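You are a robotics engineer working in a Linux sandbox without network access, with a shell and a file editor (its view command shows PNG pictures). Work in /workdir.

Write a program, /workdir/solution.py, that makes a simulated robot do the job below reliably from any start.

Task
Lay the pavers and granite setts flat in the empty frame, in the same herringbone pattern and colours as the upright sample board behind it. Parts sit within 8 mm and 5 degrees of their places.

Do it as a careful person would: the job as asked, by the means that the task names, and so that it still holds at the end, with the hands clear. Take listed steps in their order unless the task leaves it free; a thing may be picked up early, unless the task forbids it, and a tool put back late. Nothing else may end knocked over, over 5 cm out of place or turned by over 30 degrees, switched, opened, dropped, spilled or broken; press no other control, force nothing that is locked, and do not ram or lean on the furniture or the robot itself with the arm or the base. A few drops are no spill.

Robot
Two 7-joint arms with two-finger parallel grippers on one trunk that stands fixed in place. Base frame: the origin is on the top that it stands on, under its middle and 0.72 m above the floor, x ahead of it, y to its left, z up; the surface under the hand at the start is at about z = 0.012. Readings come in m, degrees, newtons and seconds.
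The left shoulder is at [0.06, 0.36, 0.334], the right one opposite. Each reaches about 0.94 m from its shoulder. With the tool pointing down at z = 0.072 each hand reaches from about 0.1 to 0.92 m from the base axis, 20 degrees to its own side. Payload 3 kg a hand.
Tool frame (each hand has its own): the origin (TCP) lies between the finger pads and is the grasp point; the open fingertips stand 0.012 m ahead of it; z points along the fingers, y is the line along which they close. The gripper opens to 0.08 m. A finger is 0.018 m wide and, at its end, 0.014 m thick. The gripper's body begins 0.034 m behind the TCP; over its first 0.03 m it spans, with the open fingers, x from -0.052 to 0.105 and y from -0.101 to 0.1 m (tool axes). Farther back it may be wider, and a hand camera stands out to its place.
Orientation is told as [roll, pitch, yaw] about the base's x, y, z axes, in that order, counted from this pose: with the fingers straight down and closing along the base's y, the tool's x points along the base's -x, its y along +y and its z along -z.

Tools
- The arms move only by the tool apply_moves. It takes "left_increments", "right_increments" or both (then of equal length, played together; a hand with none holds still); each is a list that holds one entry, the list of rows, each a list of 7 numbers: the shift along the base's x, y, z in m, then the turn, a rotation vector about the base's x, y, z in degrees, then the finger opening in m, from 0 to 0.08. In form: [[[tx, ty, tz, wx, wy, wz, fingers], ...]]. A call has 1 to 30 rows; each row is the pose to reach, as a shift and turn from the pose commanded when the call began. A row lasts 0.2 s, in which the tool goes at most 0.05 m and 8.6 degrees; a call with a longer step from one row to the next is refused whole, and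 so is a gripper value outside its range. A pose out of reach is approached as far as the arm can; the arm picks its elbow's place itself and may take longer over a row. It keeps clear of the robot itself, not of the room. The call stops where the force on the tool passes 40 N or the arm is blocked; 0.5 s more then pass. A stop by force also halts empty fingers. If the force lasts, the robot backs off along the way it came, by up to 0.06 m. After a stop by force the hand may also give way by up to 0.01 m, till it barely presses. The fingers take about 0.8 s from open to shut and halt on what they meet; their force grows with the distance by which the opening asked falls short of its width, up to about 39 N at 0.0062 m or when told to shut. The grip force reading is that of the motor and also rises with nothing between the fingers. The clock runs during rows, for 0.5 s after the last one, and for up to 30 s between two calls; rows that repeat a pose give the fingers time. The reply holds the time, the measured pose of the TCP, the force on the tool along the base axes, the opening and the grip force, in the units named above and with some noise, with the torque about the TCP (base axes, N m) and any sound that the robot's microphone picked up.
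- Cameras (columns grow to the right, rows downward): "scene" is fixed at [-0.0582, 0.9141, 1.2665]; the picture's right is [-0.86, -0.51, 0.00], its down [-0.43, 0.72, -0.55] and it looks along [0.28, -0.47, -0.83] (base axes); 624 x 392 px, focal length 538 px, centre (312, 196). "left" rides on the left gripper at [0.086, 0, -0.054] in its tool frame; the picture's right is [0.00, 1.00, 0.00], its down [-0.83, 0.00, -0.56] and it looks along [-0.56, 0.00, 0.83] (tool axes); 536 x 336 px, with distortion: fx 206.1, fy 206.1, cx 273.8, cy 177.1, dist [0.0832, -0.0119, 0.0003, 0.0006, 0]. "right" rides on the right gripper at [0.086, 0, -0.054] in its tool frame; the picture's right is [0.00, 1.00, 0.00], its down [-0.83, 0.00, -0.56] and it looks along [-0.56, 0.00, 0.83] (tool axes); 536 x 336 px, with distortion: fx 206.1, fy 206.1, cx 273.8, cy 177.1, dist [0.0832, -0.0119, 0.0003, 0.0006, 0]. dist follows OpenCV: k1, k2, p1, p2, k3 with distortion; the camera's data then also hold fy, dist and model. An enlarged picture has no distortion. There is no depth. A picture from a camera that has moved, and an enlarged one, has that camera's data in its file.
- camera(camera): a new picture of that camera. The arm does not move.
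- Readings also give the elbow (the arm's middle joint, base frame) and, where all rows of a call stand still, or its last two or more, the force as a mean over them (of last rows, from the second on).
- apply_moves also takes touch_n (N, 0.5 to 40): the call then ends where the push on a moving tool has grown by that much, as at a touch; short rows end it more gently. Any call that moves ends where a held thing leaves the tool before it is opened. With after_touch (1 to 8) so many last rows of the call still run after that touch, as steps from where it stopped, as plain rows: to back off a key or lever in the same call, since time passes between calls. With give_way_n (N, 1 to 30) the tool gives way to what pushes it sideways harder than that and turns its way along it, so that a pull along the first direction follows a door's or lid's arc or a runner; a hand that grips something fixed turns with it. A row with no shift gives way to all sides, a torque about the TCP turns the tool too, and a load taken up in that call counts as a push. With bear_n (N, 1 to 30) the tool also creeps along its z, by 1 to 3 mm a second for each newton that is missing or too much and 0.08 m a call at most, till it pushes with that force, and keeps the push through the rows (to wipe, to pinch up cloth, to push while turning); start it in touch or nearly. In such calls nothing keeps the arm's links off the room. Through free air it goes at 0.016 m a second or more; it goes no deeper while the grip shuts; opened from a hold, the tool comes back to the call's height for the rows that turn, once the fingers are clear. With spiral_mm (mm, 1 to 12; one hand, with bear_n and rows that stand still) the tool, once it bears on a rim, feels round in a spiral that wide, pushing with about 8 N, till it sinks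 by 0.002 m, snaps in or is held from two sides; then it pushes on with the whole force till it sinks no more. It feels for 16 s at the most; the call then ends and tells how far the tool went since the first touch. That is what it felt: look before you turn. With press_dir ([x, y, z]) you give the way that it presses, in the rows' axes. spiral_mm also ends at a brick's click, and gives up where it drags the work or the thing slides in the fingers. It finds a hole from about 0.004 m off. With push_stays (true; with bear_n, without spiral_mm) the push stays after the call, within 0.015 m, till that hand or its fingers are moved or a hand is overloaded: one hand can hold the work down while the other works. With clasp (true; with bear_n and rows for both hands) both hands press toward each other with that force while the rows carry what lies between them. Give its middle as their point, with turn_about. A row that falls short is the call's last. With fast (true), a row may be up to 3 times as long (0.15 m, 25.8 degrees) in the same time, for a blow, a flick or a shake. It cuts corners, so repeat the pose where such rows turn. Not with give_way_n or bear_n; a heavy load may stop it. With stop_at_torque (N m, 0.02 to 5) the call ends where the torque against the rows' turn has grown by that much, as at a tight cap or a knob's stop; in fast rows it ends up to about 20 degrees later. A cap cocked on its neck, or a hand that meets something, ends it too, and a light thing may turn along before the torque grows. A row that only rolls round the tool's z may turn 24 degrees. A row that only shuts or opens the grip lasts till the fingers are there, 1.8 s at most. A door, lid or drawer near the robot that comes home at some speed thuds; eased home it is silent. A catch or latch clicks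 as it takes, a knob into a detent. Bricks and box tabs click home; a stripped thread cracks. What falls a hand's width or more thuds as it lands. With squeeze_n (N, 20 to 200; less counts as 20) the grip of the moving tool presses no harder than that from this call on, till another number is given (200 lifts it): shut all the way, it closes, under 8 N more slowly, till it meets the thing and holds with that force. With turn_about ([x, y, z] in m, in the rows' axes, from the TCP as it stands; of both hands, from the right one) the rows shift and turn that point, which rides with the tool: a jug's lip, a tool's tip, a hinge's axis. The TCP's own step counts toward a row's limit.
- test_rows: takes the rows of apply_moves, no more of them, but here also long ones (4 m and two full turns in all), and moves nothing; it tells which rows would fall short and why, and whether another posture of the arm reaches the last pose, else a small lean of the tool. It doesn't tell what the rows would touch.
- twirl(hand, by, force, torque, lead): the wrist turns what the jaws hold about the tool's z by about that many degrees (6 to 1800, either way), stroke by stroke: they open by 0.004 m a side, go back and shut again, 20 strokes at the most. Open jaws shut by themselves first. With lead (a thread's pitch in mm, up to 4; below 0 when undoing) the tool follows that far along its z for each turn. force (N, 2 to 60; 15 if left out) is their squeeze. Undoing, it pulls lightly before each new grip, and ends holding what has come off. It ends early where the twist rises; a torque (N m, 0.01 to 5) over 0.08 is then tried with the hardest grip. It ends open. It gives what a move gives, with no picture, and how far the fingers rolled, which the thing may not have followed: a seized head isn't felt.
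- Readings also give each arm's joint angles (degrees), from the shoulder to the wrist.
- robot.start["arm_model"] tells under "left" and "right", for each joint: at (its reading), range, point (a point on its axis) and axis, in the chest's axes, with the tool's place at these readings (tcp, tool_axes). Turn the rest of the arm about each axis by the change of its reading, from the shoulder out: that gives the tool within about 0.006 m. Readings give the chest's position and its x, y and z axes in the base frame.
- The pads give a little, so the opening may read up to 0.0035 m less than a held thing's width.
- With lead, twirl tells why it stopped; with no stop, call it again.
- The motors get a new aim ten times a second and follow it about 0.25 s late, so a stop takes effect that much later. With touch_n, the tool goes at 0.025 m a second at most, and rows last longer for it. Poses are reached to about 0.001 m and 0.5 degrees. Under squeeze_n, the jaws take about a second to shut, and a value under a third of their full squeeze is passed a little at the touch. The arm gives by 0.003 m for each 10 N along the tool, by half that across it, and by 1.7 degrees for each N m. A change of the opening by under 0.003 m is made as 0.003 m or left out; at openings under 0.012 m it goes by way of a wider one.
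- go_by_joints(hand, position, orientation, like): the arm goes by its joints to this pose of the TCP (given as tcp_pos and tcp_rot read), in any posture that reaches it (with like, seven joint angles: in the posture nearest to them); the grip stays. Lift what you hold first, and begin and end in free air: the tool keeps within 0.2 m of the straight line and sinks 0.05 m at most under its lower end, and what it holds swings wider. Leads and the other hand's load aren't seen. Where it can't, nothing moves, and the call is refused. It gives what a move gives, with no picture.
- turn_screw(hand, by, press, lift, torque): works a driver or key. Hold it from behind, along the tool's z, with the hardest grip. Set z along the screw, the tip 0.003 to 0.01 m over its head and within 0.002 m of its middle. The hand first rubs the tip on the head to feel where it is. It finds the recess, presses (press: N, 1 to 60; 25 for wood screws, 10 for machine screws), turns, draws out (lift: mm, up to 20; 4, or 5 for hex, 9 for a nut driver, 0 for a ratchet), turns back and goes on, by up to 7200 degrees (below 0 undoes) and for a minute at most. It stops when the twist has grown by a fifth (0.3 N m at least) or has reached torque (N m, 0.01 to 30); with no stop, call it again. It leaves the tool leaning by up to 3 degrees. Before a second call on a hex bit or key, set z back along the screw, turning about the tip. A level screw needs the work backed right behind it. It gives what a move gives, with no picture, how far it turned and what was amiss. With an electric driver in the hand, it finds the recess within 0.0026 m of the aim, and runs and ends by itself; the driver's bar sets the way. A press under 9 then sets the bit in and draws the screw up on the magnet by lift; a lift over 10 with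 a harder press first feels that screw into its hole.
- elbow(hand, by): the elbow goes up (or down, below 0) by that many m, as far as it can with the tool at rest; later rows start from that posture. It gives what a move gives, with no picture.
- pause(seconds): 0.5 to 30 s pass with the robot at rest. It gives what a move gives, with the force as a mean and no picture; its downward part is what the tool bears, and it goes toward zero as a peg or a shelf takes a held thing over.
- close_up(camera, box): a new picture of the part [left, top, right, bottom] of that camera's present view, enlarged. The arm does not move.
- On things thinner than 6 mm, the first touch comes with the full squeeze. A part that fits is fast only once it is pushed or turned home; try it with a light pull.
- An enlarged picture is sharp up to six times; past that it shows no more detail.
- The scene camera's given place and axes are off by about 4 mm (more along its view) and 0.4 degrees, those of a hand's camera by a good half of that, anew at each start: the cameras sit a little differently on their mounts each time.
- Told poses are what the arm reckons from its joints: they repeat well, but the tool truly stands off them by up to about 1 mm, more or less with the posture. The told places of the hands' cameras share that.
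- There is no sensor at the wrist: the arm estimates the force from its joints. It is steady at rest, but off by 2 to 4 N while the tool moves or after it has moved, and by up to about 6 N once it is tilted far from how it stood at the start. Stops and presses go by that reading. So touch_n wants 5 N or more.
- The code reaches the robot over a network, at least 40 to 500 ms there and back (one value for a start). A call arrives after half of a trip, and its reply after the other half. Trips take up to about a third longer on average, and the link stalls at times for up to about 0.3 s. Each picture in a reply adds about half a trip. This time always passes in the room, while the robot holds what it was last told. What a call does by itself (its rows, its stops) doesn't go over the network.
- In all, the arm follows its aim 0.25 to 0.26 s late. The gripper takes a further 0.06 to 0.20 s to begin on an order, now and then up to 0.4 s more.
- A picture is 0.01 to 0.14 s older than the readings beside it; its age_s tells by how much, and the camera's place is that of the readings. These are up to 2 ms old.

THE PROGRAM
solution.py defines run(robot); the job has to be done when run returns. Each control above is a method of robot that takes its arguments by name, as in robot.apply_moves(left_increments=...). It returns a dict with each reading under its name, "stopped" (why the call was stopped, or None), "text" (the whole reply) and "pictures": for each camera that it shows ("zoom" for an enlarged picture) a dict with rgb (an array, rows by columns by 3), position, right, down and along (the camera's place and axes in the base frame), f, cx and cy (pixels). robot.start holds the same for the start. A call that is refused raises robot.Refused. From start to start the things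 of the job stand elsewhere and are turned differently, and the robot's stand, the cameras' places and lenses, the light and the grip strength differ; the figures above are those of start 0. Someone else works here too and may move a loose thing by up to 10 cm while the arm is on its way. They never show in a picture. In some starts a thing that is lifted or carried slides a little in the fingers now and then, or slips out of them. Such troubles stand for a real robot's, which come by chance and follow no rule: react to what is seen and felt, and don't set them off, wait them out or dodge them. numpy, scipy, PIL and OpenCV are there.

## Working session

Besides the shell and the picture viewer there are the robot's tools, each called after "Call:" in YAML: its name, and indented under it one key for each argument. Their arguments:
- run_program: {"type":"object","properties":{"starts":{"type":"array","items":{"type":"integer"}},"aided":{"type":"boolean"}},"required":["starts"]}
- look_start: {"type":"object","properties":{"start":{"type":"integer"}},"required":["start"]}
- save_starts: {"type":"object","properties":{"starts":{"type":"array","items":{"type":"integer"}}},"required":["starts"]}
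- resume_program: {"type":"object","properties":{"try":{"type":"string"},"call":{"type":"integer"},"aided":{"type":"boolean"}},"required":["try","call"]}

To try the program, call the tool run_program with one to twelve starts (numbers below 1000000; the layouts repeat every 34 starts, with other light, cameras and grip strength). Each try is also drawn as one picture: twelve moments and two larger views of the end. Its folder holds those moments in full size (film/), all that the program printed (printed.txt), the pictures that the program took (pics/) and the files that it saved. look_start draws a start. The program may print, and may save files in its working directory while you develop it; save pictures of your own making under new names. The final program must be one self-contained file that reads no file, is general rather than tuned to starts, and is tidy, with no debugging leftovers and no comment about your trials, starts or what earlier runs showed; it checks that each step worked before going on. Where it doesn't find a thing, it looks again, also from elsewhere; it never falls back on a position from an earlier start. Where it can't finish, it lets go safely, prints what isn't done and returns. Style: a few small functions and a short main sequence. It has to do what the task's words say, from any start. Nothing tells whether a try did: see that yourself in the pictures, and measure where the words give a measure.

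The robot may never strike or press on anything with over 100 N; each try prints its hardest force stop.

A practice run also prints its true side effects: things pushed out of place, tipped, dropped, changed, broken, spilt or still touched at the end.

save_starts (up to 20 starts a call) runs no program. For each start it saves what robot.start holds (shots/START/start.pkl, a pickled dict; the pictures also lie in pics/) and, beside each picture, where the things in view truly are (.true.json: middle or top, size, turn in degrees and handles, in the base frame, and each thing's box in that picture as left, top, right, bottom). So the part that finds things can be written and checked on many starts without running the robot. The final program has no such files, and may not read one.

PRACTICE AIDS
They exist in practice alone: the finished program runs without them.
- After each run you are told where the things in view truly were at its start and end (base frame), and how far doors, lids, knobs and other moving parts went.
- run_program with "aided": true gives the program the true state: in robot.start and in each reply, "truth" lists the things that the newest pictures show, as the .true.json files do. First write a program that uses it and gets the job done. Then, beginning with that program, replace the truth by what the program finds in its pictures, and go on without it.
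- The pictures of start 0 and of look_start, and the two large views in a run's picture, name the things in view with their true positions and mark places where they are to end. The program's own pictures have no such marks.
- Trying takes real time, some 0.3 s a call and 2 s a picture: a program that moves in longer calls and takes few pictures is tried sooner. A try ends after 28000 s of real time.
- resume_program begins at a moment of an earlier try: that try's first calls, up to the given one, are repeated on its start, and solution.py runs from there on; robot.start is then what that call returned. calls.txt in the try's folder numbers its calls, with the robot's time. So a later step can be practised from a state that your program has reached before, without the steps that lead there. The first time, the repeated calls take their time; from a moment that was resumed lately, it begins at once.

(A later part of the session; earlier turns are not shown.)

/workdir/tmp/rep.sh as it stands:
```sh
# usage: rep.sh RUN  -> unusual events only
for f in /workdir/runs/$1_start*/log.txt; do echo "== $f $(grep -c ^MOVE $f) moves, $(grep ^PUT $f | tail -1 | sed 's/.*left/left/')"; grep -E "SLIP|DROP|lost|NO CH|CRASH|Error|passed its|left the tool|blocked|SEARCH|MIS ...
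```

```bash
cd /workdir && cp -r dev dev_v7 && bash tmp/rep.sh 025 170 14; for f in runs/025_*/log.txt; do echo "== $f"; grep -E "^(CHOOSE|PUT)" $f | cut -c1-130 | awk '/^CHOOSE/{c=$0} /^PUT/{n=$NF; if (n>=last && last!="" || c ~ /CHOOSE (shove|drag)/) print c "\n        " $0; last=n}' | head -16; done
```

```text
== /workdir/runs/025_start36/log.txt 20 moves, left 0
MOVE nudges
MOVE shifts
  lost beige [0.5864 0.424 0.015 0 0 0.9288] 0.34 TRUE [-17.6  15.    0.   10.9] t0
MISSING [] []
MISSING [] []
== /workdir/runs/025_start44/log.txt 22 moves, left 0
MOVE nudges
MOVE shifts
  left to [0.3816 0.3278 0.0425 0 0.3 -38.38] 0.014 w 0.0137 [0.3, -1.3, 0.4] STOP 2   passed its limit at 40 N (the readings 699.7
MOVE clearings
MOVE shifts
== /workdir/runs/025_start46/log.txt 19 moves, left 0
  lost red [0.6253 0.4958 0.015 0 0 -30.76] 0.24 
MISSING [] []
MOVE shifts
== /workdir/runs/025_start47/log.txt 25 moves, left 0
  lost red [0.6465 0.4668 0.015 0 0 23.64] 0.66 TRUE [-11.5  -6.2   0.   -0.4] t0
  lost beige [0.6009 -0.3175 0.0149 0.1 0 0.2235] 0.33 
MISSING [] []
  left to [0.5016 0.1018 0.0915 0 0 0.0569] 0 w 0.0164 [-1.3, 1.9, 0.0] STOP 13  the held thing left the tool; the commanded pose is now the 274.4
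SLIPPED [0.4855 0.1013 0.0916 -0.2 0 -0.3] 0.0164
MISSING [] []
MOVE nudges
  lost beige [0.284 0.1642 0.015 0 0 88.51] 0.4 
MISSING [] []
  left to [0.3361 0.5066 0.0915 0 0 -1.764] 0 w 0.0281 [-1.7, 1.8, -2.7] STOP 3  the held thing left the tool; the commanded pose is now the  524.1
SLIPPED [0.3359 0.5057 0.092 0.4 0 -1.7] 0.0281
MISSING [] []
MOVE shifts
MOVE shifts
== /workdir/runs/025_start73/log.txt 20 moves, left 0
  lost beige [0.5639 -0.4793 0.0149 -0 -0.1 -34.44] 0.27 
MISSING [] []
  left to [0.2479 -0.1217 0.0915 0 0 -0.4313] 0 w 0.0202 [0.2, -1.3, -1.5] STOP 3  the held thing left the tool; the commanded pose is now the  619.8
SLIPPED [0.248 -0.1214 0.0917 -0.1 0.2 -0.7] 0.0202
MISSING [] []
MOVE nudges
== /workdir/runs/025_start75/log.txt 18 moves, left 0
MOVE nudges
== /workdir/runs/025_start83/log.txt 21 moves, left 0
  left to [0.5021 0.3052 0.0915 0 0 -0.0727] 0 w 0.0084 [0.6, -0.6, 1.8] STOP 13  the held thing left the tool; the commanded pose is now the 118.1
SLIPPED [0.4388 0.1732 0.0914 -0.2 0.1 -5.6] 0.0084
MISSING [] []
  left to [0.5021 0.3052 0.0915 0 0 -0.0727] 0 w 0.0 [0.2, -1.2, 0.3] STOP 9  the held thing left the tool; the commanded pose is now the  160.1
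SLIPPED [0.4418 0.1844 0.0922 0 -0.1 -55] 0.0
MISSING [] []
  right to [0.2523 0.0998 0.0915 0 0 84.08] 0 w 0.0216 [-0.2, -0.2, -2.4] STOP 3  the held thing left the tool; the commanded pose is now the 469.0
SLIPPED [0.2518 0.0997 0.0911 0 0.1 84] 0.0216
MISSING [] []
  lost grey [0.233 0.0936 0.015 0 0 -13.3] 0.2 
MISSING [] []
== /workdir/runs/025_start85/log.txt 18 moves, left 0
== runs/025_start36/log.txt
CHOOSE carry right grey [0.2272 0.1862 0.015 0 0 -2.708] grip [0 0 -0.0105 0 0 -90] 0.064 0.0 to [0.5025 0.202 0.027 0 0 -90.02]
        PUT grey [0.9763 -2.612 0 0 0 -5.391] True left 14
CHOOSE shove left grey [0.4999 0.201 0.027 0 0 -95.41] grip [0.034 0 -0.0175 0 0 -90] 0.014 -6.19 to [0.5025 0.202 0.027 0 0 -90.0
        PUT grey [0.5962 -0.4243 0 0 0 -2.113] True left 13
CHOOSE drag left beige [0.6234 0.3882 0.015 0 0 -7.922] grip [-0.0071 0 -0.0266 10.73 10.55 45.99] 0.014 2.5 to [0.5834 0.4282 0.0
        PUT beige [3.622 -3.703 0 0 0 8.851] False left 6
CHOOSE carry right grey [0.2775 0.4462 0.015 0 0 24.59] grip [0.0031 -0 -0.0117 -15 0 -90] 0.064 2.73 to [0.3499 -0.0036 0.027 0 0
        PUT grey [-450.5 -69.87 -12 0 0 22.49] True left 1
== runs/025_start44/log.txt
CHOOSE carry left grey [0.2857 -0.1776 0.015 0 0 6.272] grip [0 0 -0.0105 0 0 90] 0.064 0.0 to [0.5025 -0.1045 0.027 0 0 89.94]
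        PUT grey [-1.425 -0.7161 0 0 0 -4.151] True left 5
CHOOSE shove right grey [0.5033 -0.106 0.027 0 0 85.79] grip [0.034 0 -0.0175 0 0 0] 0.014 -5.41 to [0.5025 -0.1045 0.027 0 0 89.9
        PUT grey [0.1091 -0.3225 0 0 0 -1.56] True left 4
CHOOSE drag left red [0.3617 0.2877 0.015 0 0 6.398] grip [0 0 -0.0275 0 0 45] 0.014 0.0 to [0.3817 0.3277 0.015 0 0 6.398]
        PUT red [-25.32 -37.15 0 0 0 -0.3252] True left 2
CHOOSE carry right grey [0.2576 0.3327 0.015 0 0 8.685] grip [0.012 0 -0.0105 0 0 -90] 0.064 0.92 to [0.2764 0.3694 0.015 0 0 -0.0
        PUT grey [-19.47 -36.51 0 0 0 8.779] True left 2
CHOOSE drag right red [0.3609 0.2883 0.015 0 0 6.117] grip [0 0 -0.0275 0 0 -45] 0.014 0.0 to [0.3809 0.3283 0.015 0 0 6.117]
        PUT red [-0.0074 -0.169 0 0 0 -0.2001] True left 2
CHOOSE carry right grey [0.2576 0.3324 0.015 0 0 9.396] grip [-0.012 0 -0.0105 0 0 0] 0.064 0.92 to [0.3499 -0.1044 0.027 0 0 -0.0
        PUT grey [-93.85 436.8 -12 0 0 9.009] True left 1
== runs/025_start46/log.txt
CHOOSE carry left red [0.6426 0.503 0.015 0 0 -29.69] grip [0 0 -0.0105 0 0 0] 0.064 0.0 to [0.5012 0.0247 0.027 0 0 -90.13]
        PUT red [-471.4 123 -12 0 0 59.38] False left 13
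CHOOSE drag left red [0.3678 0.2825 0.015 0 0 13] grip [0 0 -0.0275 0 0 90] 0.014 0.0 to [0.3678 0.3225 0.015 0 0 13]
        PUT red [-0.2315 -0.5838 0 0 0 0.2445] True left 2
== runs/025_start47/log.txt
CHOOSE carry right beige [0.5927 -0.3058 0.015 0 0 -2.694] grip [0.0122 0 -0.0105 0 0 0] 0.064 0.23 to [0.4257 0.2044 0.027 0 0 0.
        PUT beige [174.7 -522.1 -12.1 0.1 0 0.1666] False left 16
CHOOSE carry left grey [0.2496 -0.1594 0.015 0 0 18.93] grip [0 0 -0.0105 0 0 0] 0.064 0.0 to [0.5016 0.1018 0.027 0 0 0.0569]
        PUT grey [-252 -261.5 -12 0 0 18.64] False left 14
CHOOSE carry left grey [0.4511 0.0494 0.027 0 0 -3.882] grip [0 0 -0.0105 0 0 90] 0.064 0.0 to [0.5016 0.1018 0.027 0 0 90.06]
        PUT grey [-1.131 3.348 0 0 0 5.305] True left 14
CHOOSE shove left grey [0.4982 0.1007 0.027 0 0 95.36] grip [0.034 -0 -0.0175 0 0 90] 0.014 -6.54 to [0.5016 0.1018 0.027 0 0 90.0
        PUT grey [-0.9854 -0.4597 0 0 0 0.0259] True left 13
CHOOSE carry left beige [0.3355 0.5062 0.015 0 0 -1.622] grip [0 0 -0.0105 0 0 0] 0.064 0.0 to [0.3746 0.0503 0.027 0 0 0.0569]
        PUT beige [-37.98 456 -12.4 -0.1 0 -2.257] False left 8
CHOOSE drag left beige [0.6017 0.2893 0.015 0 0 47.19] grip [0 0 -0.0275 0 0 135] 0.014 1.0 to [0.5817 0.3293 0.015 0 0 47.19]
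        PUT beige [0.2536 -1.213 0 0 0 -0.4501] True left 7
CHOOSE drag right beige [0.5989 -0.1895 0.015 0 0 125] grip [0 0 -0.0275 0 0 45] 0.014 1.0 to [0.5789 -0.2295 0.015 0 0 125]
        PUT beige [1.734 -3.601 0 0 0 1.225] True left 6
CHOOSE carry right beige [0.5809 -0.226 0.015 0 0 126.2] grip [0.0245 0 -0.0105 0 0 0] 0.064 0.92 to [0.4757 -0.0524 0.027 0 0 0.0
        PUT beige [-0.7727 -3.354 0 0 0 4.898] True left 6
== runs/025_start73/log.txt
CHOOSE carry right beige [0.5604 -0.4789 0.015 0 0 -22.36] grip [0 0 -0.0105 0 0 0] 0.064 0.0 to [0.4264 0.155 0.027 0 0 -0.0063]
        PUT beige [137.6 -634.3 -12.1 0 -0.1 -34.43] False left 16
CHOOSE carry left grey [0.2498 -0.1203 0.015 0 0 -1.504] grip [0 0 -0.0105 0 0 0] 0.064 0.0 to [0.5022 -0.1533 0.027 0 0 -0.0063]
        PUT grey [-254.4 31.09 -12.4 0 -0.3 -0.6937] False left 5
CHOOSE carry right grey [0.2682 0.1366 0.015 0 0 13.82] grip [0 0 -0.0105 0 0 0] 0.064 0.0 to [0.3496 -0.1533 0.027 0 0 -0.0063]
        PUT grey [-0.7055 0.1028 0 0 0 -0.2123] True left 1
CHOOSE shove right red [0.3503 0.1367 0.027 0 0 -89.97] grip [-0.06 0 -0.0175 0 0 -180] 0.014 -7.85 to [0.3496 0.129 0.027 0 0 -90
        PUT red [-0.8069 0.736 0 0 0 0.1203] True left 0
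== runs/025_start75/log.txt
CHOOSE carry left grey [0.2269 -0.0665 0.015 0 0 -1.842] grip [0 0 -0.0105 0 0 90] 0.064 0.0 to [0.5028 0.1026 0.027 0 0 90]
        PUT grey [-1.679 5.427 0 0 0 -3.486] True left 14
CHOOSE shove left grey [0.4974 0.1009 0.027 0 0 86.51] grip [0.034 -0 -0.0175 0 0 90] 0.014 -7.31 to [0.5028 0.1026 0.027 0 0 90]
        PUT grey [-1.354 1.724 0 0 0 -0.321] True left 13
== runs/025_start83/log.txt
CHOOSE carry left grey [0.4168 0.0883 0.027 0 0 -8.653] grip [0 0 -0.0105 0 0 90] 0.064 0.0 to [0.5021 0.3052 0.027 0 0 89.93]
        PUT grey [-216.4 85.3 -0.2 -0.1 0.1 -8.327] False left 17
CHOOSE carry right grey [0.2533 0.0999 0.015 0 0 -5.79] grip [0 0 -0.0105 0 0 -90] 0.064 1.0 to [0.3494 0.2027 0.027 0 0 -90.07]
        PUT grey [102.9 -97.16 -11.5 0.1 0.1 -6.127] False left 9
CHOOSE carry right grey [0.2526 0.1017 0.015 0 0 -5.487] grip [0 0 -0.0105 0 0 -90] 0.064 1.0 to [0.3494 0.2027 0.027 0 0 -90.07]
        PUT grey [109.3 -116.2 -12 0 0 -13.22] False left 9
== runs/025_start85/log.txt
CHOOSE carry right grey [0.135 0.21 0.015 0 0 -28.79] grip [0.0031 -0 -0.0117 -15 0 -90] 0.064 1.73 to [0.3495 -0.0548 0.027 0 0 -
        PUT grey [-263.8 -214.8 -12 0 0 -29.6] True left 1
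```

```bash
cd /workdir && ls && wc -l dev/*.py
```

```text
__pycache__
dev
dev_v1
dev_v2
dev_v3
dev_v4
dev_v5
dev_v6
dev_v7
pics
runs
shots
solution.py
start0
tmp
   37 dev/build.py
  304 dev/p1_vision.py
   90 dev/p2_arm.py
  148 dev/p3_site.py
  367 dev/p4_steps.py
   52 dev/p5_main.py
   19 dev/t_drag.py
   28 dev/t_drag2.py
   66 dev/t_inject.py
   37 dev/t_rel.py
   63 dev/t_res.py
   18 dev/t_stuck.py
   10 dev/t_top.py
 1239 total
```

```bash
cd /workdir && python3 dev/build.py final && wc -l solution.py && awk 'length>120' solution.py | wc -l && sed -n 1,330p solution.py
```

```text
937 lines
937 solution.py
0
"""Lays pavers and setts in the frame, in the pattern of the sample board.

A pose is [x, y, z, roll, pitch, yaw] in metres and degrees. In a hand's own axes,
x points away from its camera, y along the line of the jaws and z up the fingers.
"""
import itertools
from collections import Counter, namedtuple

import cv2
import numpy as np
from scipy.ndimage import gaussian_filter1d
from scipy.optimize import least_squares, linear_sum_assignment, minimize
from scipy.spatial.transform import Rotation

LONG, WIDE, THICK = 0.102, 0.05, 0.03
SIZES = {"red": (LONG, WIDE, THICK), "beige": (LONG, WIDE, THICK), "grey": (WIDE, WIDE, THICK)}
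GRID, CELL = (4, 7), 0.052
OPENING = np.multiply(GRID, CELL)
RIM, RIM_TOP, BED = 0.014, 0.026, 0.012
BOARD = np.array([0.256, 0, 0.137, 0, -55, 0])  # about where the sample's face stands, seen from the frame
SNUG, SNUG_SHIFT, RIM_GAP = (0.9846, 0.9885), (0.0008, 0.0005), 0.0024  # how closely the parts are set
TIP, DEPTH = 0.0125, 0.017  # how far the fingertips reach past the TCP, and down a gripped part's sides
FLAT = np.array([0.004, 0.004, 0, 0, 0, 4])  # how widely the pose of a lying part is sought
ANYHOW = np.array([0.03, 0.03, 0.012, 15, 15, 60])  # and that of one which has fallen
UP, SIDES = np.array([0, 0, 1.0]), np.array([[1, 0, 0], [0, 1, 0], [-1, 0, 0], [0, -1, 0]])


# ---------------------------------------------------------------- geometry

def turn(pose):
    return Rotation.from_euler("xyz", pose[3:], degrees=True)


def at(x=0.0, y=0.0, z=0.0, roll=0.0, pitch=0.0, yaw=0.0):
    return np.array([x, y, z, roll, pitch, yaw], float)


def placed(pose, points):
    return pose[:3] + points @ turn(pose).as_matrix().T


def local(pose, points):
    return (points - pose[:3]) @ turn(pose).as_matrix()


def compose(base, pose):
    return np.r_[placed(base, pose[:3]), (turn(base) * turn(pose)).as_euler("xyz", degrees=True)]


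def relative(base, pose):
    return np.r_[local(base, pose[:3]), (turn(base).inv() * turn(pose)).as_euler("xyz", degrees=True)]


def lattice(*ticks):
    return np.array(list(itertools.product(*ticks)), float)


class Box:
    def __init__(self, kind, size, pose):
        self.kind, self.size, self.pose = kind, np.array(size, float), np.array(pose, float)
        self.tried = []

    def points(self, count=(5, 3, 2), share=1.0):
        return placed(self.pose, lattice(*(np.linspace(-0.5, 0.5, n) for n in count)) * self.size * share)

    def moved(self, pose):
        return Box(self.kind, self.size, pose)

    def flat(self):
        return not self.pose[3:5].any()

    def on_edge(self):
        return self.size[2] > THICK

    def twins(self):
        """The yaws by which the box can be turned without looking different."""
        return range(0, 360, 90 if self.size[0] == self.size[1] else 180)

    def distance(self, points):
        out = abs(local(self.pose, points)) - self.size / 2
        return np.linalg.norm(np.maximum(out, 0), axis=-1) + np.minimum(out.max(-1), 0)

    def hides(self, eye, points):
        eye, half = local(self.pose, eye), self.size / 2 - 0.001
        cuts = np.sort(np.array([-half - eye, half - eye])[:, None] / (local(self.pose, points) - eye + 1e-12), 0)
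        enter, leave = cuts[0].max(-1), cuts[1].min(-1)
        return (enter < leave) & (enter < 1) & (leave > 0)


class Frame:
    """The frame, with its pose on the table under the middle of the bed."""

    def __init__(self, pose):
        self.pose = pose

    def rims(self):
        x, y = (OPENING + RIM) / 2
        return [Box("rim", size, compose(self.pose, at(side * dx, side * dy, RIM_TOP / 2))) for side in (-1, 1)
                for dx, dy, size in ((x, 0, (RIM, 2 * y + RIM, RIM_TOP)), (0, y, (2 * x + RIM, RIM, RIM_TOP)))]

    def edges(self, only_bed):
        """The edges of the rim's walls in short pieces: rows of start, end and the wall's normal."""
        rows = []
        for out in SIDES:
            for grown, height, normal, side in ((0, BED + 0.0015, -out, -UP), (0, RIM_TOP, -out, UP),
                                                (2 * RIM, RIM_TOP, out, UP)):
                size = np.r_[OPENING + grown, 0]
                along = np.cross(normal, side) * size
                ticks = np.linspace(-0.48, 0.48, round(abs(along).max() / 0.025))
                ends = out * size / 2 + UP * height + np.outer(ticks, along)
                rows += [[*a, *b, *normal] for a, b in zip(ends, ends[1:])]
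        return np.array([row for row in rows if row[2] < RIM_TOP or not only_bed])


def fingers(hand, width, margin=0.0):
    """The boxes of the two finger ends and of the wider parts above them."""
    return [Box("finger", np.add(size, 2 * margin), compose(hand, at(0, side * (width / 2 + out), z)))
            for side in (-1, 1) for size, out, z in (((0.018, 0.014, 0.02), 0.007, -0.002),
                                                     ((0.022, 0.03, 0.04), 0.019, 0.028))]


# ---------------------------------------------------------------- seeing

class View:
    """A hand camera's picture as lightness, warmth and greenness relative to the wooden table."""

    def __init__(self, picture, mount, bias, own):
        self.mount, self.own = mount, own
        self.axes = np.array([picture[k] for k in ("right", "down", "along")], float)
        self.place = picture["position"] - bias
        f, cx, cy = (picture[k] for k in ("f", "cx", "cy"))
        self.lens = np.array([[f, 0, cx - 0.5], [0, f, cy - 0.5], [0, 0, 1]])
        r, g, b = np.log(picture["rgb"].astype(np.float32) + 8).transpose(2, 0, 1)
        image = np.dstack([(r + g + b) / 3, r - b, 2 * g - r - b])
        wood = (image[..., 1] > 0.2) & (image[..., 1] < 0.7) & (abs(image[..., 2]) < 0.2)
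        self.image = image - np.median(image[wood], axis=0)

    def eye(self):
        return self.place + self.mount[:3] @ self.axes

    def matrix(self):
        fix = Rotation.from_rotvec(self.mount[3:]).as_matrix()
        return self.lens @ fix @ np.c_[self.axes, -self.axes @ self.eye()]

    def project(self, points):
        matrix = self.matrix()
        rays = points @ matrix[:, :3].T + matrix[:, 3]
        return rays[..., :2] / np.maximum(rays[..., 2:], 1e-3)

    def sample(self, pixels):
        table = pixels.reshape(-1, pixels.shape[-2], 2).astype(np.float32)
        colours = cv2.remap(self.image, table, None, cv2.INTER_LINEAR, borderMode=cv2.BORDER_REPLICATE)
        return colours.reshape(*pixels.shape[:-1], 3)

    def sees(self, points, blockers):
        pixels = self.project(points)
        clear = ((pixels > 4) & (pixels < np.subtract(self.image.shape[1::-1], 5))).all(-1)
        for box in [*self.own, *blockers]:
            clear &= ~box.hides(self.eye(), points)
        return clear


def looks_like(kind, colours):
    light, warm, green = np.moveaxis(colours, -1, 0)
    if kind == "red":
        return (green < -0.3) & (warm > 0.15)
    if kind == "grey":
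        return (warm < -0.25) & (green < -0.04) & (abs(light + 0.2) < 0.58)
    if kind == "beige":
        return (light > -0.2) & (abs(warm + 0.1) < 0.2) & (abs(green - 0.04) < 0.12)
    return abs(warm) < 0.3


def rectangles(view, centre, reach, sizes, step=0.002):
    """Level rectangles of the given colours and sizes at the height of centre: (score, kind, pose), best first."""
    n, rim = int(reach / step) + 30, 30
    mean, slope = np.full(11, 1 / 11, np.float32), np.float32([-0.5, -0.5, 0, 0.5, 0.5])
    found = []
    for yaw in range(-45, 45, 5):
        axes = turn(at(yaw=yaw)).as_matrix()
        grid = np.c_[axes[:, :2] * step, centre - axes @ [n * step, n * step, 0]]
        plan = cv2.warpPerspective(view.image, view.matrix() @ np.r_[grid, [[0, 0, 1]]], (2 * n + 1,) * 2,
                                   flags=cv2.WARP_INVERSE_MAP | cv2.INTER_LINEAR, borderMode=cv2.BORDER_REPLICATE)
        steps = [np.sqrt(cv2.sepFilter2D(plan, -1, *kernels) ** 2 @ np.float32([1, 1, 2]))
                 for kernels in ((slope, mean), (mean, slope))]
        edges = [np.log((s + 0.005) / (s + 0.15)) for s in steps]
        for kind, size in sizes.items():
            tint = looks_like(kind, cv2.blur(plan, (3, 3))).astype(np.float32)
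            for a, b in {(size[0], size[1]), (size[1], size[0])}:
                outline = [np.roll(edges[axis], (-round(side * across / step), -round(t * along / step)),
                                   (1 - axis, axis))
                           for axis, (across, along) in enumerate(((a, b), (b, a))) for side in (-0.5, 0.5)
                           for t in (np.arange(round(along / 0.025)) + 0.5) / round(along / 0.025) - 0.5]
                cover = cv2.blur(tint, (int(a / step - 3) | 1, int(b / step - 3) | 1))
                score = np.exp(np.mean(outline, 0)) * cover ** 2
                peaks = (score == cv2.dilate(score, np.ones((9, 9)))) & (score > 0.35)
                found += [(score[row, col], kind, at(*grid @ [col, row, 1], yaw=yaw + 90 * (a != size[0])))
                          for row, col in np.argwhere(peaks[rim:-rim, rim:-rim]) + rim]
    best = []
    for candidate in sorted(found, key=lambda f: -f[0]):
        if all(np.linalg.norm((candidate[2] - other[2])[:3]) > 0.03 for other in best):
            best.append(candidate)
    return best


def trace(view, frame, edges, reach):
    """Seeks the frame's visible edges in the picture. Gives their middles, normals and lines (nan if not found)."""
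    a, b = placed(frame.pose, edges[:, :3]), placed(frame.pose, edges[:, 3:6])
    span = np.linalg.norm(view.eye() - a, axis=1)
    facing = (turn(frame.pose).apply(edges[:, 6:9]) * (view.eye() - a)).sum(1) / span
    keep = (facing > 0.25) & view.sees(a, frame.rims()) & view.sees(b, frame.rims())
    if not keep.any():
        return np.zeros((0, 3)), np.zeros((0, 2)), np.zeros(0)
    edges, a, b = edges[keep], view.project(a[keep]), view.project(b[keep])
    normal = (b - a) @ [[0, -1], [1, 0]] / np.linalg.norm(b - a, axis=1, keepdims=True)
    radius = np.clip(reach * view.lens[0, 0] / span[keep, None], 1.5, 12)
    offsets = np.arange(-16, 16.1, 0.5)
    strip = np.linspace(a, b, 16, axis=1)[:, :, None] + normal[:, None, None] * offsets[:, None]
    slope = gaussian_filter1d(view.sample(strip).mean(1), 1.6, axis=1, order=1)
    darkening = np.where(slope[..., 0] > 0, 0, np.sqrt(slope ** 2 @ [4, 4, 8]))
    low, mid, high = darkening[:, :-2], darkening[:, 1:-1], darkening[:, 2:]
    shift = offsets[1:-1] + 0.25 * (high - low) / (2 * mid - high - low + 1e-9)
    rank = np.where((mid > low) & (mid >= high) & (abs(shift) < 1.5 * radius), mid * np.exp(-(shift / radius) ** 2), 0)
    shift = np.where(rank.max(1) > 0.015, shift[np.arange(len(rank)), rank.argmax(1)], np.nan)
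    middles = (edges[:, :3] + edges[:, 3:6]) / 2
    return middles, normal, (view.project(placed(frame.pose, middles)) * normal).sum(1) + shift


def fit(frame, views, spread, reaches, only_bed, mount_spread=(0,) * 6):
    """Fits the frame's pose, and the camera's mount if asked, to the pictures. Gives the share of edges that agree."""
    spread, edges = np.r_[spread, mount_spread], frame.edges(only_bed)
    start, mount, free = frame.pose, views[0].mount.copy(), spread > 0

    def misses(change):
        full = np.zeros(12)
        full[free] = change * spread[free]
        frame.pose = compose(start, full[:6])
        views[0].mount[:] = mount + full[6:]
        return np.concatenate([(view.project(placed(frame.pose, middles)) * normal).sum(1) - line
                               for view, (middles, normal, line) in zip(views, traces)])

    change = np.zeros(free.sum())
    for reach in reaches:
        traces = [trace(view, frame, edges, reach) for view in views]
        soft = 200 * reach
        change = least_squares(lambda c: np.r_[np.arcsinh(np.nan_to_num(misses(c)) / soft) * soft / 0.4, c],
                               change, loss="soft_l1", xtol=1e-3, ftol=1e-3).x
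        agree = abs(misses(change)) < 1
    return agree.sum() / max(len(agree), 6)


def border(size, offsets):
    """Points by the outline of a box's top, by half side, place along it and offset outward."""
    along = np.linspace(-0.44, 0.44, 10).reshape(2, 5, 1, 1)
    return np.concatenate([(out + UP) * size / 2 + along * np.cross(out, UP) * size + np.outer(offsets, out)
                           for out in SIDES])


def likeness(view, part, poses, blur, weights):
    """How well the picture shows the outline and the colour of the part's top at each pose, as a logarithm."""
    points = border(part.size, [-0.009, -0.0015 - blur, 0.0005 + blur])
    turns = Rotation.from_euler("xyz", poses[:, 3:], degrees=True).as_matrix()
    colours = view.sample(view.project(points.reshape(-1, 3) @ turns.transpose(0, 2, 1) + poses[:, None, :3]))
    core, inside, outside = np.moveaxis(colours.reshape(len(poses), *points.shape).mean(2), 2, 0)
    step = np.sqrt((outside - inside) ** 2 @ [1, 1, 2])
    return np.log((step + 0.005) / (step + 0.15) * (0.15 + 0.85 * looks_like(part.kind, core))) @ weights


def seek(part, views, spread, blockers=(), count=500):
    """Moves the part to where it best matches the pictures, by ever finer trials. Gives that match, 0 to 1."""
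    middles = placed(part.pose, border(part.size, [0])[:, 2, 0])
    weights = np.array([view.sees(middles, blockers) for view in views]) + 0.02
    poses, rng = part.pose[None], np.random.default_rng(0)
    for scale in np.geomspace(1, 0.0003 / spread[0], 8):
        poses = np.r_[poses, rng.choice(poses, count) + rng.normal(size=(count, 6)) * spread * scale]
        blur = min(0.3 * spread[0] * scale, 0.004)
        scores = sum(likeness(view, part, poses, blur, w) for view, w in zip(views, weights / weights.sum()))
        scores -= sum(200 * np.maximum(0.012 - box.distance(poses[:, :3]), 0) for box in blockers)
        poses = poses[np.argsort(-scores)[:count // 25]]
    part.pose = np.median(poses[:5], 0)
    return np.exp(scores.max())


def grain(view, size, pose):
    """The fine mottling that the picture shows on the top of a part at this pose."""
    x, y = np.meshgrid(*[np.arange(0.004, side - 0.004, 0.001) - side / 2 for side in size[:2]])
    light = view.sample(view.project(placed(pose, np.dstack([x, y, 0 * x + size[2] / 2]))))[..., 0]
    fine = cv2.GaussianBlur(light, (0, 0), 0.8) - cv2.GaussianBlur(light, (0, 0), 3)
    fine = np.tanh(fine / (2 * np.median(abs(fine)) + 1e-6))
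    return fine / (np.linalg.norm(fine) + 1e-6)


def follow(view, size, pose, known_grain):
    """Finds where a part with this grain has slid to between the jaws. Gives its pose."""
    def slid(step):
        return compose(pose, at(step[0] / 1000, 0, step[1] / 1000, pitch=step[2]))

    def mismatch(step):
        return -(grain(view, size, slid(step)) * known_grain).sum() + 0.004 * np.linalg.norm(step)

    rough = min(lattice(np.arange(-7.5, 8, 1.5), np.arange(-15, 2, 1.5), np.arange(-20, 21, 2.5)), key=mismatch)
    best = minimize(mismatch, rough, method="Nelder-Mead",
                    options={"initial_simplex": rough + np.eye(4, 3), "xatol": 0.05, "fatol": 0.001})
    return slid(best.x)


# ---------------------------------------------------------------- moving

class Arm:
    def __init__(self, robot, name):
        self.robot, self.name, self.side = robot, name, 1 if name == "left" else -1
        self.mount, self.bias = np.zeros(6), np.zeros(3)
        self.home = at(0.36, 0.6 * self.side, 0.35)
        self.read(robot.start)
        self.aim, self.opening = self.pose, 0.08

    def unwound(self, pose):
        """The pose with its yaw in the range that this wrist can turn through."""
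        middle = -60 * self.side
        return np.r_[pose[:5], (pose[5] - middle + 180) % 360 - 180 + middle]

    def strain(self, pose):
        """How awkward the pose is for this arm: twisted, folded or stretched."""
        span = np.linalg.norm(compose(pose, at(z=0.21))[:2] - (0.06, 0.36 * self.side))
        twist = (self.unwound(pose)[5] + 60 * self.side) / 120
        return twist ** 2 + 4 * abs(span - 0.5) + 100 * max(0.31 - span, 0) + 400 * max(span - 0.8, 0)

    def read(self, reply):
        self.pose = self.unwound(np.r_[reply[self.name + "_tcp_pos"] - self.bias, reply[self.name + "_tcp_rot"]])
        self.width = reply[self.name + "_width"]
```

```bash
cd /workdir && sed -n 330,640p solution.py
```

```text
        self.width = reply[self.name + "_width"]

    def path(self, poses, stride, swing):
        poses, path = [self.aim, *map(self.unwound, poses)], []
        for a, b in zip(poses, poses[1:]):
            count = max(np.linalg.norm((b - a)[:3]) / stride, np.linalg.norm((b - a)[3:]) / swing)
            path += list(np.linspace(a, b, int(count) + 2)[1:])
        return path

    def rows(self, path):
        rows = [np.r_[(pose - self.aim)[:3], (turn(pose) * turn(self.aim).inv()).as_rotvec(degrees=True), self.opening]
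                for pose in path]
        return {self.name + "_increments": [np.array(rows).tolist()]}

    def reaches(self, *poses):
        return "fall short" not in self.robot.test_rows(**self.rows(self.path(poses, 2, 80)))["text"]

    def move(self, *poses, opening=None, stride=0.04, **options):
        """Goes through the poses and tells whether the hand arrived."""
        self.opening = self.opening if opening is None else min(opening, 0.08)
        path = self.path(poses, stride, 7.5)
        for first in range(0, len(path), 22):
            leg = path[first:first + 22]
            reply = self.robot.apply_moves(**self.rows(leg + leg[-1:]), **options)
            self.read(reply)
            miss = (abs(self.pose - leg[-1]) / (0.0015, 0.0015, 0.0015, 1, 1, 1)).max()
            self.aim = self.pose if reply["stopped"] or miss > 1 else 0.8 * leg[-1] + 0.2 * self.pose
            if reply["stopped"] or miss > 7:
                return False
        return miss < 2

    def lift(self, height=0.13):
        """Raises the hand straight up or, where the arm is too folded for that, along the fingers."""
        if not self.move(np.r_[self.aim[:2], max(self.aim[2], height), self.aim[3:]]):
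            self.move(compose(self.aim, at(z=0.06)))

    def rest(self):
        """Takes up the home pose with the elbow in its usual place."""
        try:
            self.read(self.robot.go_by_joints(hand=self.name, position=self.home[:3].tolist(), orientation=[0, 0, 0],
                                              like=[-35, -35, 0, 145, 0, 70, 0]))
            self.aim = self.pose
        except self.robot.Refused:
            self.move(self.home)

    def release(self):
        """Opens the jaws a little; if something stops them, slightly higher up."""
        opening = self.width + 0.008
        return any(self.move(self.aim + at(z=rise), opening=opening) for rise in (0, 0.002, 0.002))

    def set_down(self):
        """Lowers what the hand may still hold till it touches, and lets go."""
        self.read(self.robot.pause(seconds=1))
        if self.opening == 0 and self.width > 0.025:
            self.move(np.r_[self.aim[:2], 0.02, self.aim[3:]], stride=0.002, touch_n=8)
            self.release()

    def holds(self, part):
        return self.opening == 0 and abs(self.width - part.size[1]) < 0.004

    def look(self):
        reply = self.robot.close_up(camera=self.name, box=[0, 0, 536, 336])
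        return View(reply["pictures"]["zoom"], self.mount, self.bias, fingers(self.pose, self.width, 0.004))


# ---------------------------------------------------------------- what is known of the table

def read_board(view, frame):
    """Finds the sample behind the frame. Gives its pose and the places in the frame, or None."""
    cells = lattice(np.arange(GRID[0]) - (GRID[0] - 1) / 2, np.arange(GRID[1]) - (GRID[1] - 1) / 2, [0]) * CELL
    patch = lattice(*[np.linspace(-0.0235, 0.0235, 7)] * 2, [0])

    def shares(pose):
        colours = view.sample(view.project(placed(pose, cells[:, None] + patch)))
        return np.array([looks_like(kind, colours).mean(1) for kind in SIZES])

    def joint(a, b):
        """How dark a line runs between two cells."""
        across = (b - a) / CELL
        ticks = lattice(np.linspace(-0.01, 0.01, 21), np.linspace(-0.015, 0.015, 9))
        strip = (a + b) / 2 + ticks @ [across, across[[1, 0, 2]]]
        light = view.sample(view.project(placed(board, strip)))[:, 0].reshape(21, 9).mean(1)
        return np.median(light) - light.min()

    near = np.arange(-0.04, 0.041, 0.004)
    board = max((compose(frame.pose, BOARD + at(*shift)) for shift in lattice(near, 2 * near)),
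                key=lambda pose: shares(pose).max(0).sum())
    if shares(board).max(0).min() < 0.4:
        return None
    kinds = np.array(list(SIZES))[shares(board).argmax(0)]
    places = [Box("grey", SIZES["grey"], at(*cell[:2], BED + THICK / 2)) for cell in cells[kinds == "grey"]]
    for kind in ("red", "beige"):
        odd = np.round((cells - cells[0]).sum(1) / CELL) % 2 == 1
        first, second = cells[(kinds == kind) & odd], cells[(kinds == kind) & ~odd]
        cost = np.array([[joint(a, b) if np.linalg.norm(a - b) < 1.1 * CELL else 100 for b in second] for a in first])
        if len(first) != len(second) or cost[linear_sum_assignment(cost)].sum() >= 100:
            return None
        for a, b in zip(first, second[linear_sum_assignment(cost)[1]]):
            pose = at(*(a + b)[:2] / 2, BED + THICK / 2, yaw=90 * np.isclose(a[0], b[0]))
            places.append(Box(kind, SIZES[kind], pose))
    return board, places


def offset(part, pose):
    """The part's pose in the axes of another pose, with its yaw taken the nearest way round."""
    off, period = relative(pose, part.pose), part.twins()[1]
    off[5] = (off[5] + period / 2) % period - period / 2
    return off


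def clearance(points, boxes):
    return min([box.distance(points).min() for box in boxes], default=1.0)


def apart(boxes, part):
    """The boxes that don't take up the same spot as the part."""
    return [box for box in boxes if box.distance(part.pose[:3]) > -0.005]


class Site:
    def __init__(self, frame, board, places):
        self.frame, self.places, self.parts = frame, places, []
        ledge = at(*relative(frame.pose, board)[:2] + [0.025, 0], 0.025)
        self.board = [Box("board", (0.29, 0.396, 0.05), compose(board, at(0.037, 0, -0.025))),
                      Box("board", (0.2, 0.4, 0.05), compose(frame.pose, ledge))]
        self.lugs = [Box("lug", (0.026, 0.024, 0.014), compose(frame.pose, at(y=side * (OPENING[1] / 2 + RIM + 0.01))))
                     for side in (-1, 1)]

    def obstacles(self, without=None):
        return self.board + self.lugs + self.frame.rims() + [part for part in self.parts if part is not without]

    def near(self, part):
        """What a hand at this part could run into."""
        table = Box("table", (3, 3, 0.1), at(z=-0.05))
        return [table] + [box for box in self.obstacles(part) if box.distance(part.pose[:3]) < 0.16]

    def goal(self, place):
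        """Where a part is put: a little toward the far left corner, to leave room for the last ones."""
        limit = (OPENING - np.ptp(place.points(), axis=0)[:2]) / 2 - RIM_GAP
        snug = np.clip(place.pose[:2] * SNUG + SNUG_SHIFT, -limit, limit)
        return compose(self.frame.pose, np.r_[snug, place.pose[2:]])

    def filler(self, place):
        """The part that sits in this place, if any."""
        pose = compose(self.frame.pose, place.pose)
        for part in self.parts:
            off = offset(part, pose)
            if part.kind == place.kind and np.linalg.norm(off[:3]) < 0.006 and abs(off[3:]).max() < 3.5:
                return part
        return None

    def empty(self):
        return [place for place in self.places if not self.filler(place)]

    def loose(self):
        laid = [self.filler(place) for place in self.places]
        return [part for part in self.parts if part not in laid]

    def missing(self):
        """The kind of each part that the pattern needs and that hasn't been found."""
        needed, found = (Counter(box.kind for box in boxes) for boxes in (self.places, self.parts))
        return list((needed - found).elements())

    def due(self):
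        """The empty places that have no other empty one on their far or left side."""
        def follows(place, other):
            touching = np.ptp(place.points(), axis=0)[:2] / 2 + np.ptp(other.points(), axis=0)[:2] / 2
            return (abs((other.pose - place.pose)[:2] - 0.006 * np.eye(2)) < touching).all(1).any()

        empty = self.empty()
        return [place for place in empty if not any(follows(place, other) for other in empty if other is not place)]

    def framed(self, point):
        return (abs(local(self.frame.pose, point)[:2]) < OPENING / 2).all()

    def observe(self, views, centre, reach):
        """Checks the known parts around centre against the pictures and adds those that are new in the last one."""
        def in_sight(part):
            seen = views[-1].sees(part.points()[1::2], apart(self.obstacles(), part)).mean() > 0.75
            return seen and abs(part.pose[:2] - centre[:2]).max() < reach

        known = [part for part in self.parts if in_sight(part)]
        fresh = [Box(kind, SIZES[kind], pose - at(z=THICK / 2)) for level in (0, BED)
                 for _, kind, pose in rectangles(views[-1], np.r_[centre[:2], level + THICK], reach, SIZES)
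                 if self.framed(pose[:3]) == (level == BED)]
        self.parts = [part for part in self.parts if part not in known]
        tall = [part for part in known if not part.flat()]
        scores = {part: seek(part, views, FLAT, self.obstacles() + apart(tall, part)) + 0.1 * (part in known)
                  for part in known + list(filter(in_sight, fresh))}
        for part in sorted(scores, key=scores.get, reverse=True):
            if scores[part] > 0.52 and clearance(part.points(share=0.7), self.obstacles()) > 0:
                self.parts.append(part)

    def search(self, views, centre):
        """Looks around centre for missing parts that lean on something, lie on top of it or stand on edge."""
        for kind in set(self.missing()):
            guesses = [Box(kind, np.take(SIZES[kind], axes), at(*centre[:2], 0.04)) for axes in ([0, 1, 2], [0, 2, 1])]
            scores = [seek(part, views, ANYHOW, self.near(part), 10000) for part in guesses]
            if max(scores) > 0.52:
                self.parts.append(guesses[np.argmax(scores)])




# ---------------------------------------------------------------- planning

Grip = namedtuple("Grip", "action cost hand opening part_in_hand")


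def body_points(hand):
    bar = Box("body", (0.066, 0.204, 0.03), compose(hand, at(z=0.049)))
    camera = Box("body", (0.157, 0.05, 0.03), compose(hand, at(-0.0265, 0, 0.049)))
    return np.concatenate([box.points((9, 11, 2)) for box in [bar, camera, *fingers(hand, 0.06)[1::2]]])


def finger_gaps(hand, half_width, obstacles):
    """How far from the part each finger should come down, to stay between it and its neighbours."""
    steps, gaps = np.arange(0.0005, 0.0285, 0.0005), []
    for side in (1, -1):
        sweep = lattice(side * (half_width + steps), np.linspace(-0.011, 0.011, 9), [-TIP, 0])
        points = placed(hand, sweep[:, [1, 0, 2]])
        blocked = np.any([box.distance(points).reshape(len(steps), -1).min(1) < 0.0005 for box in obstacles], 0)
        gaps.append(((steps[blocked].min() if blocked.any() else steps[-1]) - 0.014) / 2)
    return np.array(gaps)


def hand_poses(site, part, yaws, shifts, depths):
    """Poses of the hand over the part that keep its body clear: (cost, pose, the part's pose in the hand)."""
    obstacles = site.near(part)
    for yaw, shift, depth, tilt in lattice(yaws, shifts, depths, (0, -15, 15, 30, 38)):
        on_part = at(shift * part.size[0], 0, part.size[2] / 2 + TIP - depth, pitch=tilt)
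        hand = compose(compose(part.pose, at(yaw=yaw)), on_part)
        room = clearance(body_points(hand), obstacles + [part])
        if room > 0.003:
            cost = (shift / 0.25) ** 2 + (depths[0] - depth) / 0.002 + abs(hand[3:5]).sum() / 10 + (room < 0.008)
            yield cost, hand, relative(compose(at(yaw=yaw), on_part), at())


def grips(site, part):
    """The ways to take a part between the fingers."""
    obstacles, found = site.near(part), []
    for cost, hand, part_in_hand in hand_poses(site, part, part.twins(), (0, -0.12, 0.12, -0.24, 0.24), (DEPTH, 0.012)):
        gaps = finger_gaps(hand, part.size[1] / 2, obstacles)
        if gaps.min() >= 0.0015:
            cost += (max(0.005 - gaps.min(), 0) / 0.002) ** 2
            centred = compose(hand, at(y=(gaps[0] - gaps[1]) / 2))
            found.append(Grip(carry, cost, centred, part.size[1] + gaps.sum(), part_in_hand))
    return found


def presses(site, part):
    """The ways to set the fingertips on top of a part, to drag it."""
    return [Grip(drag, cost, hand, 0.014, part_in_hand)
            for cost, hand, part_in_hand in hand_poses(site, part, range(0, 360, 45), [0], [0])]


def pushes(site, part):
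    """The ways to ease a part home: from a free side where it sticks out of its place, or else from on top."""
    goals, found = [goal for other, goal in nudges(site) if other is part], presses(site, part)
    for goal, yaw, side in itertools.product(goals, range(0, 360, 90), (-1, 1)):
        across, along = np.roll(part.size[:2], yaw // 90)
        beside = compose(at(yaw=yaw), at(side * (across / 2 + 0.009), 0, THICK / 2 + TIP - 0.01))
        hand, opening = compose(compose(part.pose, beside), at(side * 0.004)), along - 0.036
        tips = np.concatenate([tip.points((5, 5, 2)) for tip in fingers(hand, opening)[::2]])
        sticks_out = (side * local(compose(goal, beside), tips)[:, 0]).max() - 0.013
        if sticks_out > 0.002 and clearance(np.r_[tips, body_points(hand)], site.near(part)) > 0.0015:
            found.append(Grip(shove, -4 - 500 * sticks_out, hand, opening, relative(beside, at())))
    return found


def alike(grip, other):
    return grip.action is other.action and abs(relative(grip.part_in_hand, other.part_in_hand)[3:]).max() < 1


def holding_pose(part_pose, part_in_hand):
    return compose(part_pose, relative(part_in_hand, at()))


def backed(hand, distance=0.09):
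    return compose(hand, at(z=distance))


def route(site, start, goal):
    """Waypoints to the goal along the lane between the robot and the board."""
    lane = site.frame.pose[0] + np.array([-0.05, 0.05])
    return [np.r_[np.clip(pose[0], *lane), pose[1:]] for pose in (start, goal)] + [goal]


def over(site, hand, part, part_in_hand):
    """The hand's pose raised so that the held part clears all that lies about."""
    top = max([BED + THICK] + [other.points()[:, 2].max() for other in site.parts])
    return hand + at(z=top + 0.024 + part.size[2] / 2 - compose(hand, part_in_hand)[2])


def headroom(site, part, hand):
    """How far above this pose the hand has to stay, so as not to touch the part's new neighbours."""
    tips = [tip.points((7, 7, 2)) for play in (0, 0.01) for tip in fingers(hand, part.size[1] + play)[::2]]
    points = np.concatenate([*tips, body_points(hand)])
    near = [box for box in site.obstacles(part) if box.distance(points).min() < 0.03]
    return next((z for z in np.arange(0.001, 0.03, 0.0005) if clearance(points + [0, 0, z], near) > 0.0025), 0.03)


def layings(site):
    """The moves (part, goal) that fill a place which is due and clear."""
    loose, goals = site.loose(), [place.moved(site.goal(place)) for place in site.due()]
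    return [(part, goal.pose) for goal in goals for part in loose if part.kind == goal.kind and part.flat()
            and clearance(goal.points((9, 5, 3)), [other for other in loose if other is not part]) > 0.003]


def nudges(site):
    """The moves of parts that lie on the bed nearly in their place."""
```

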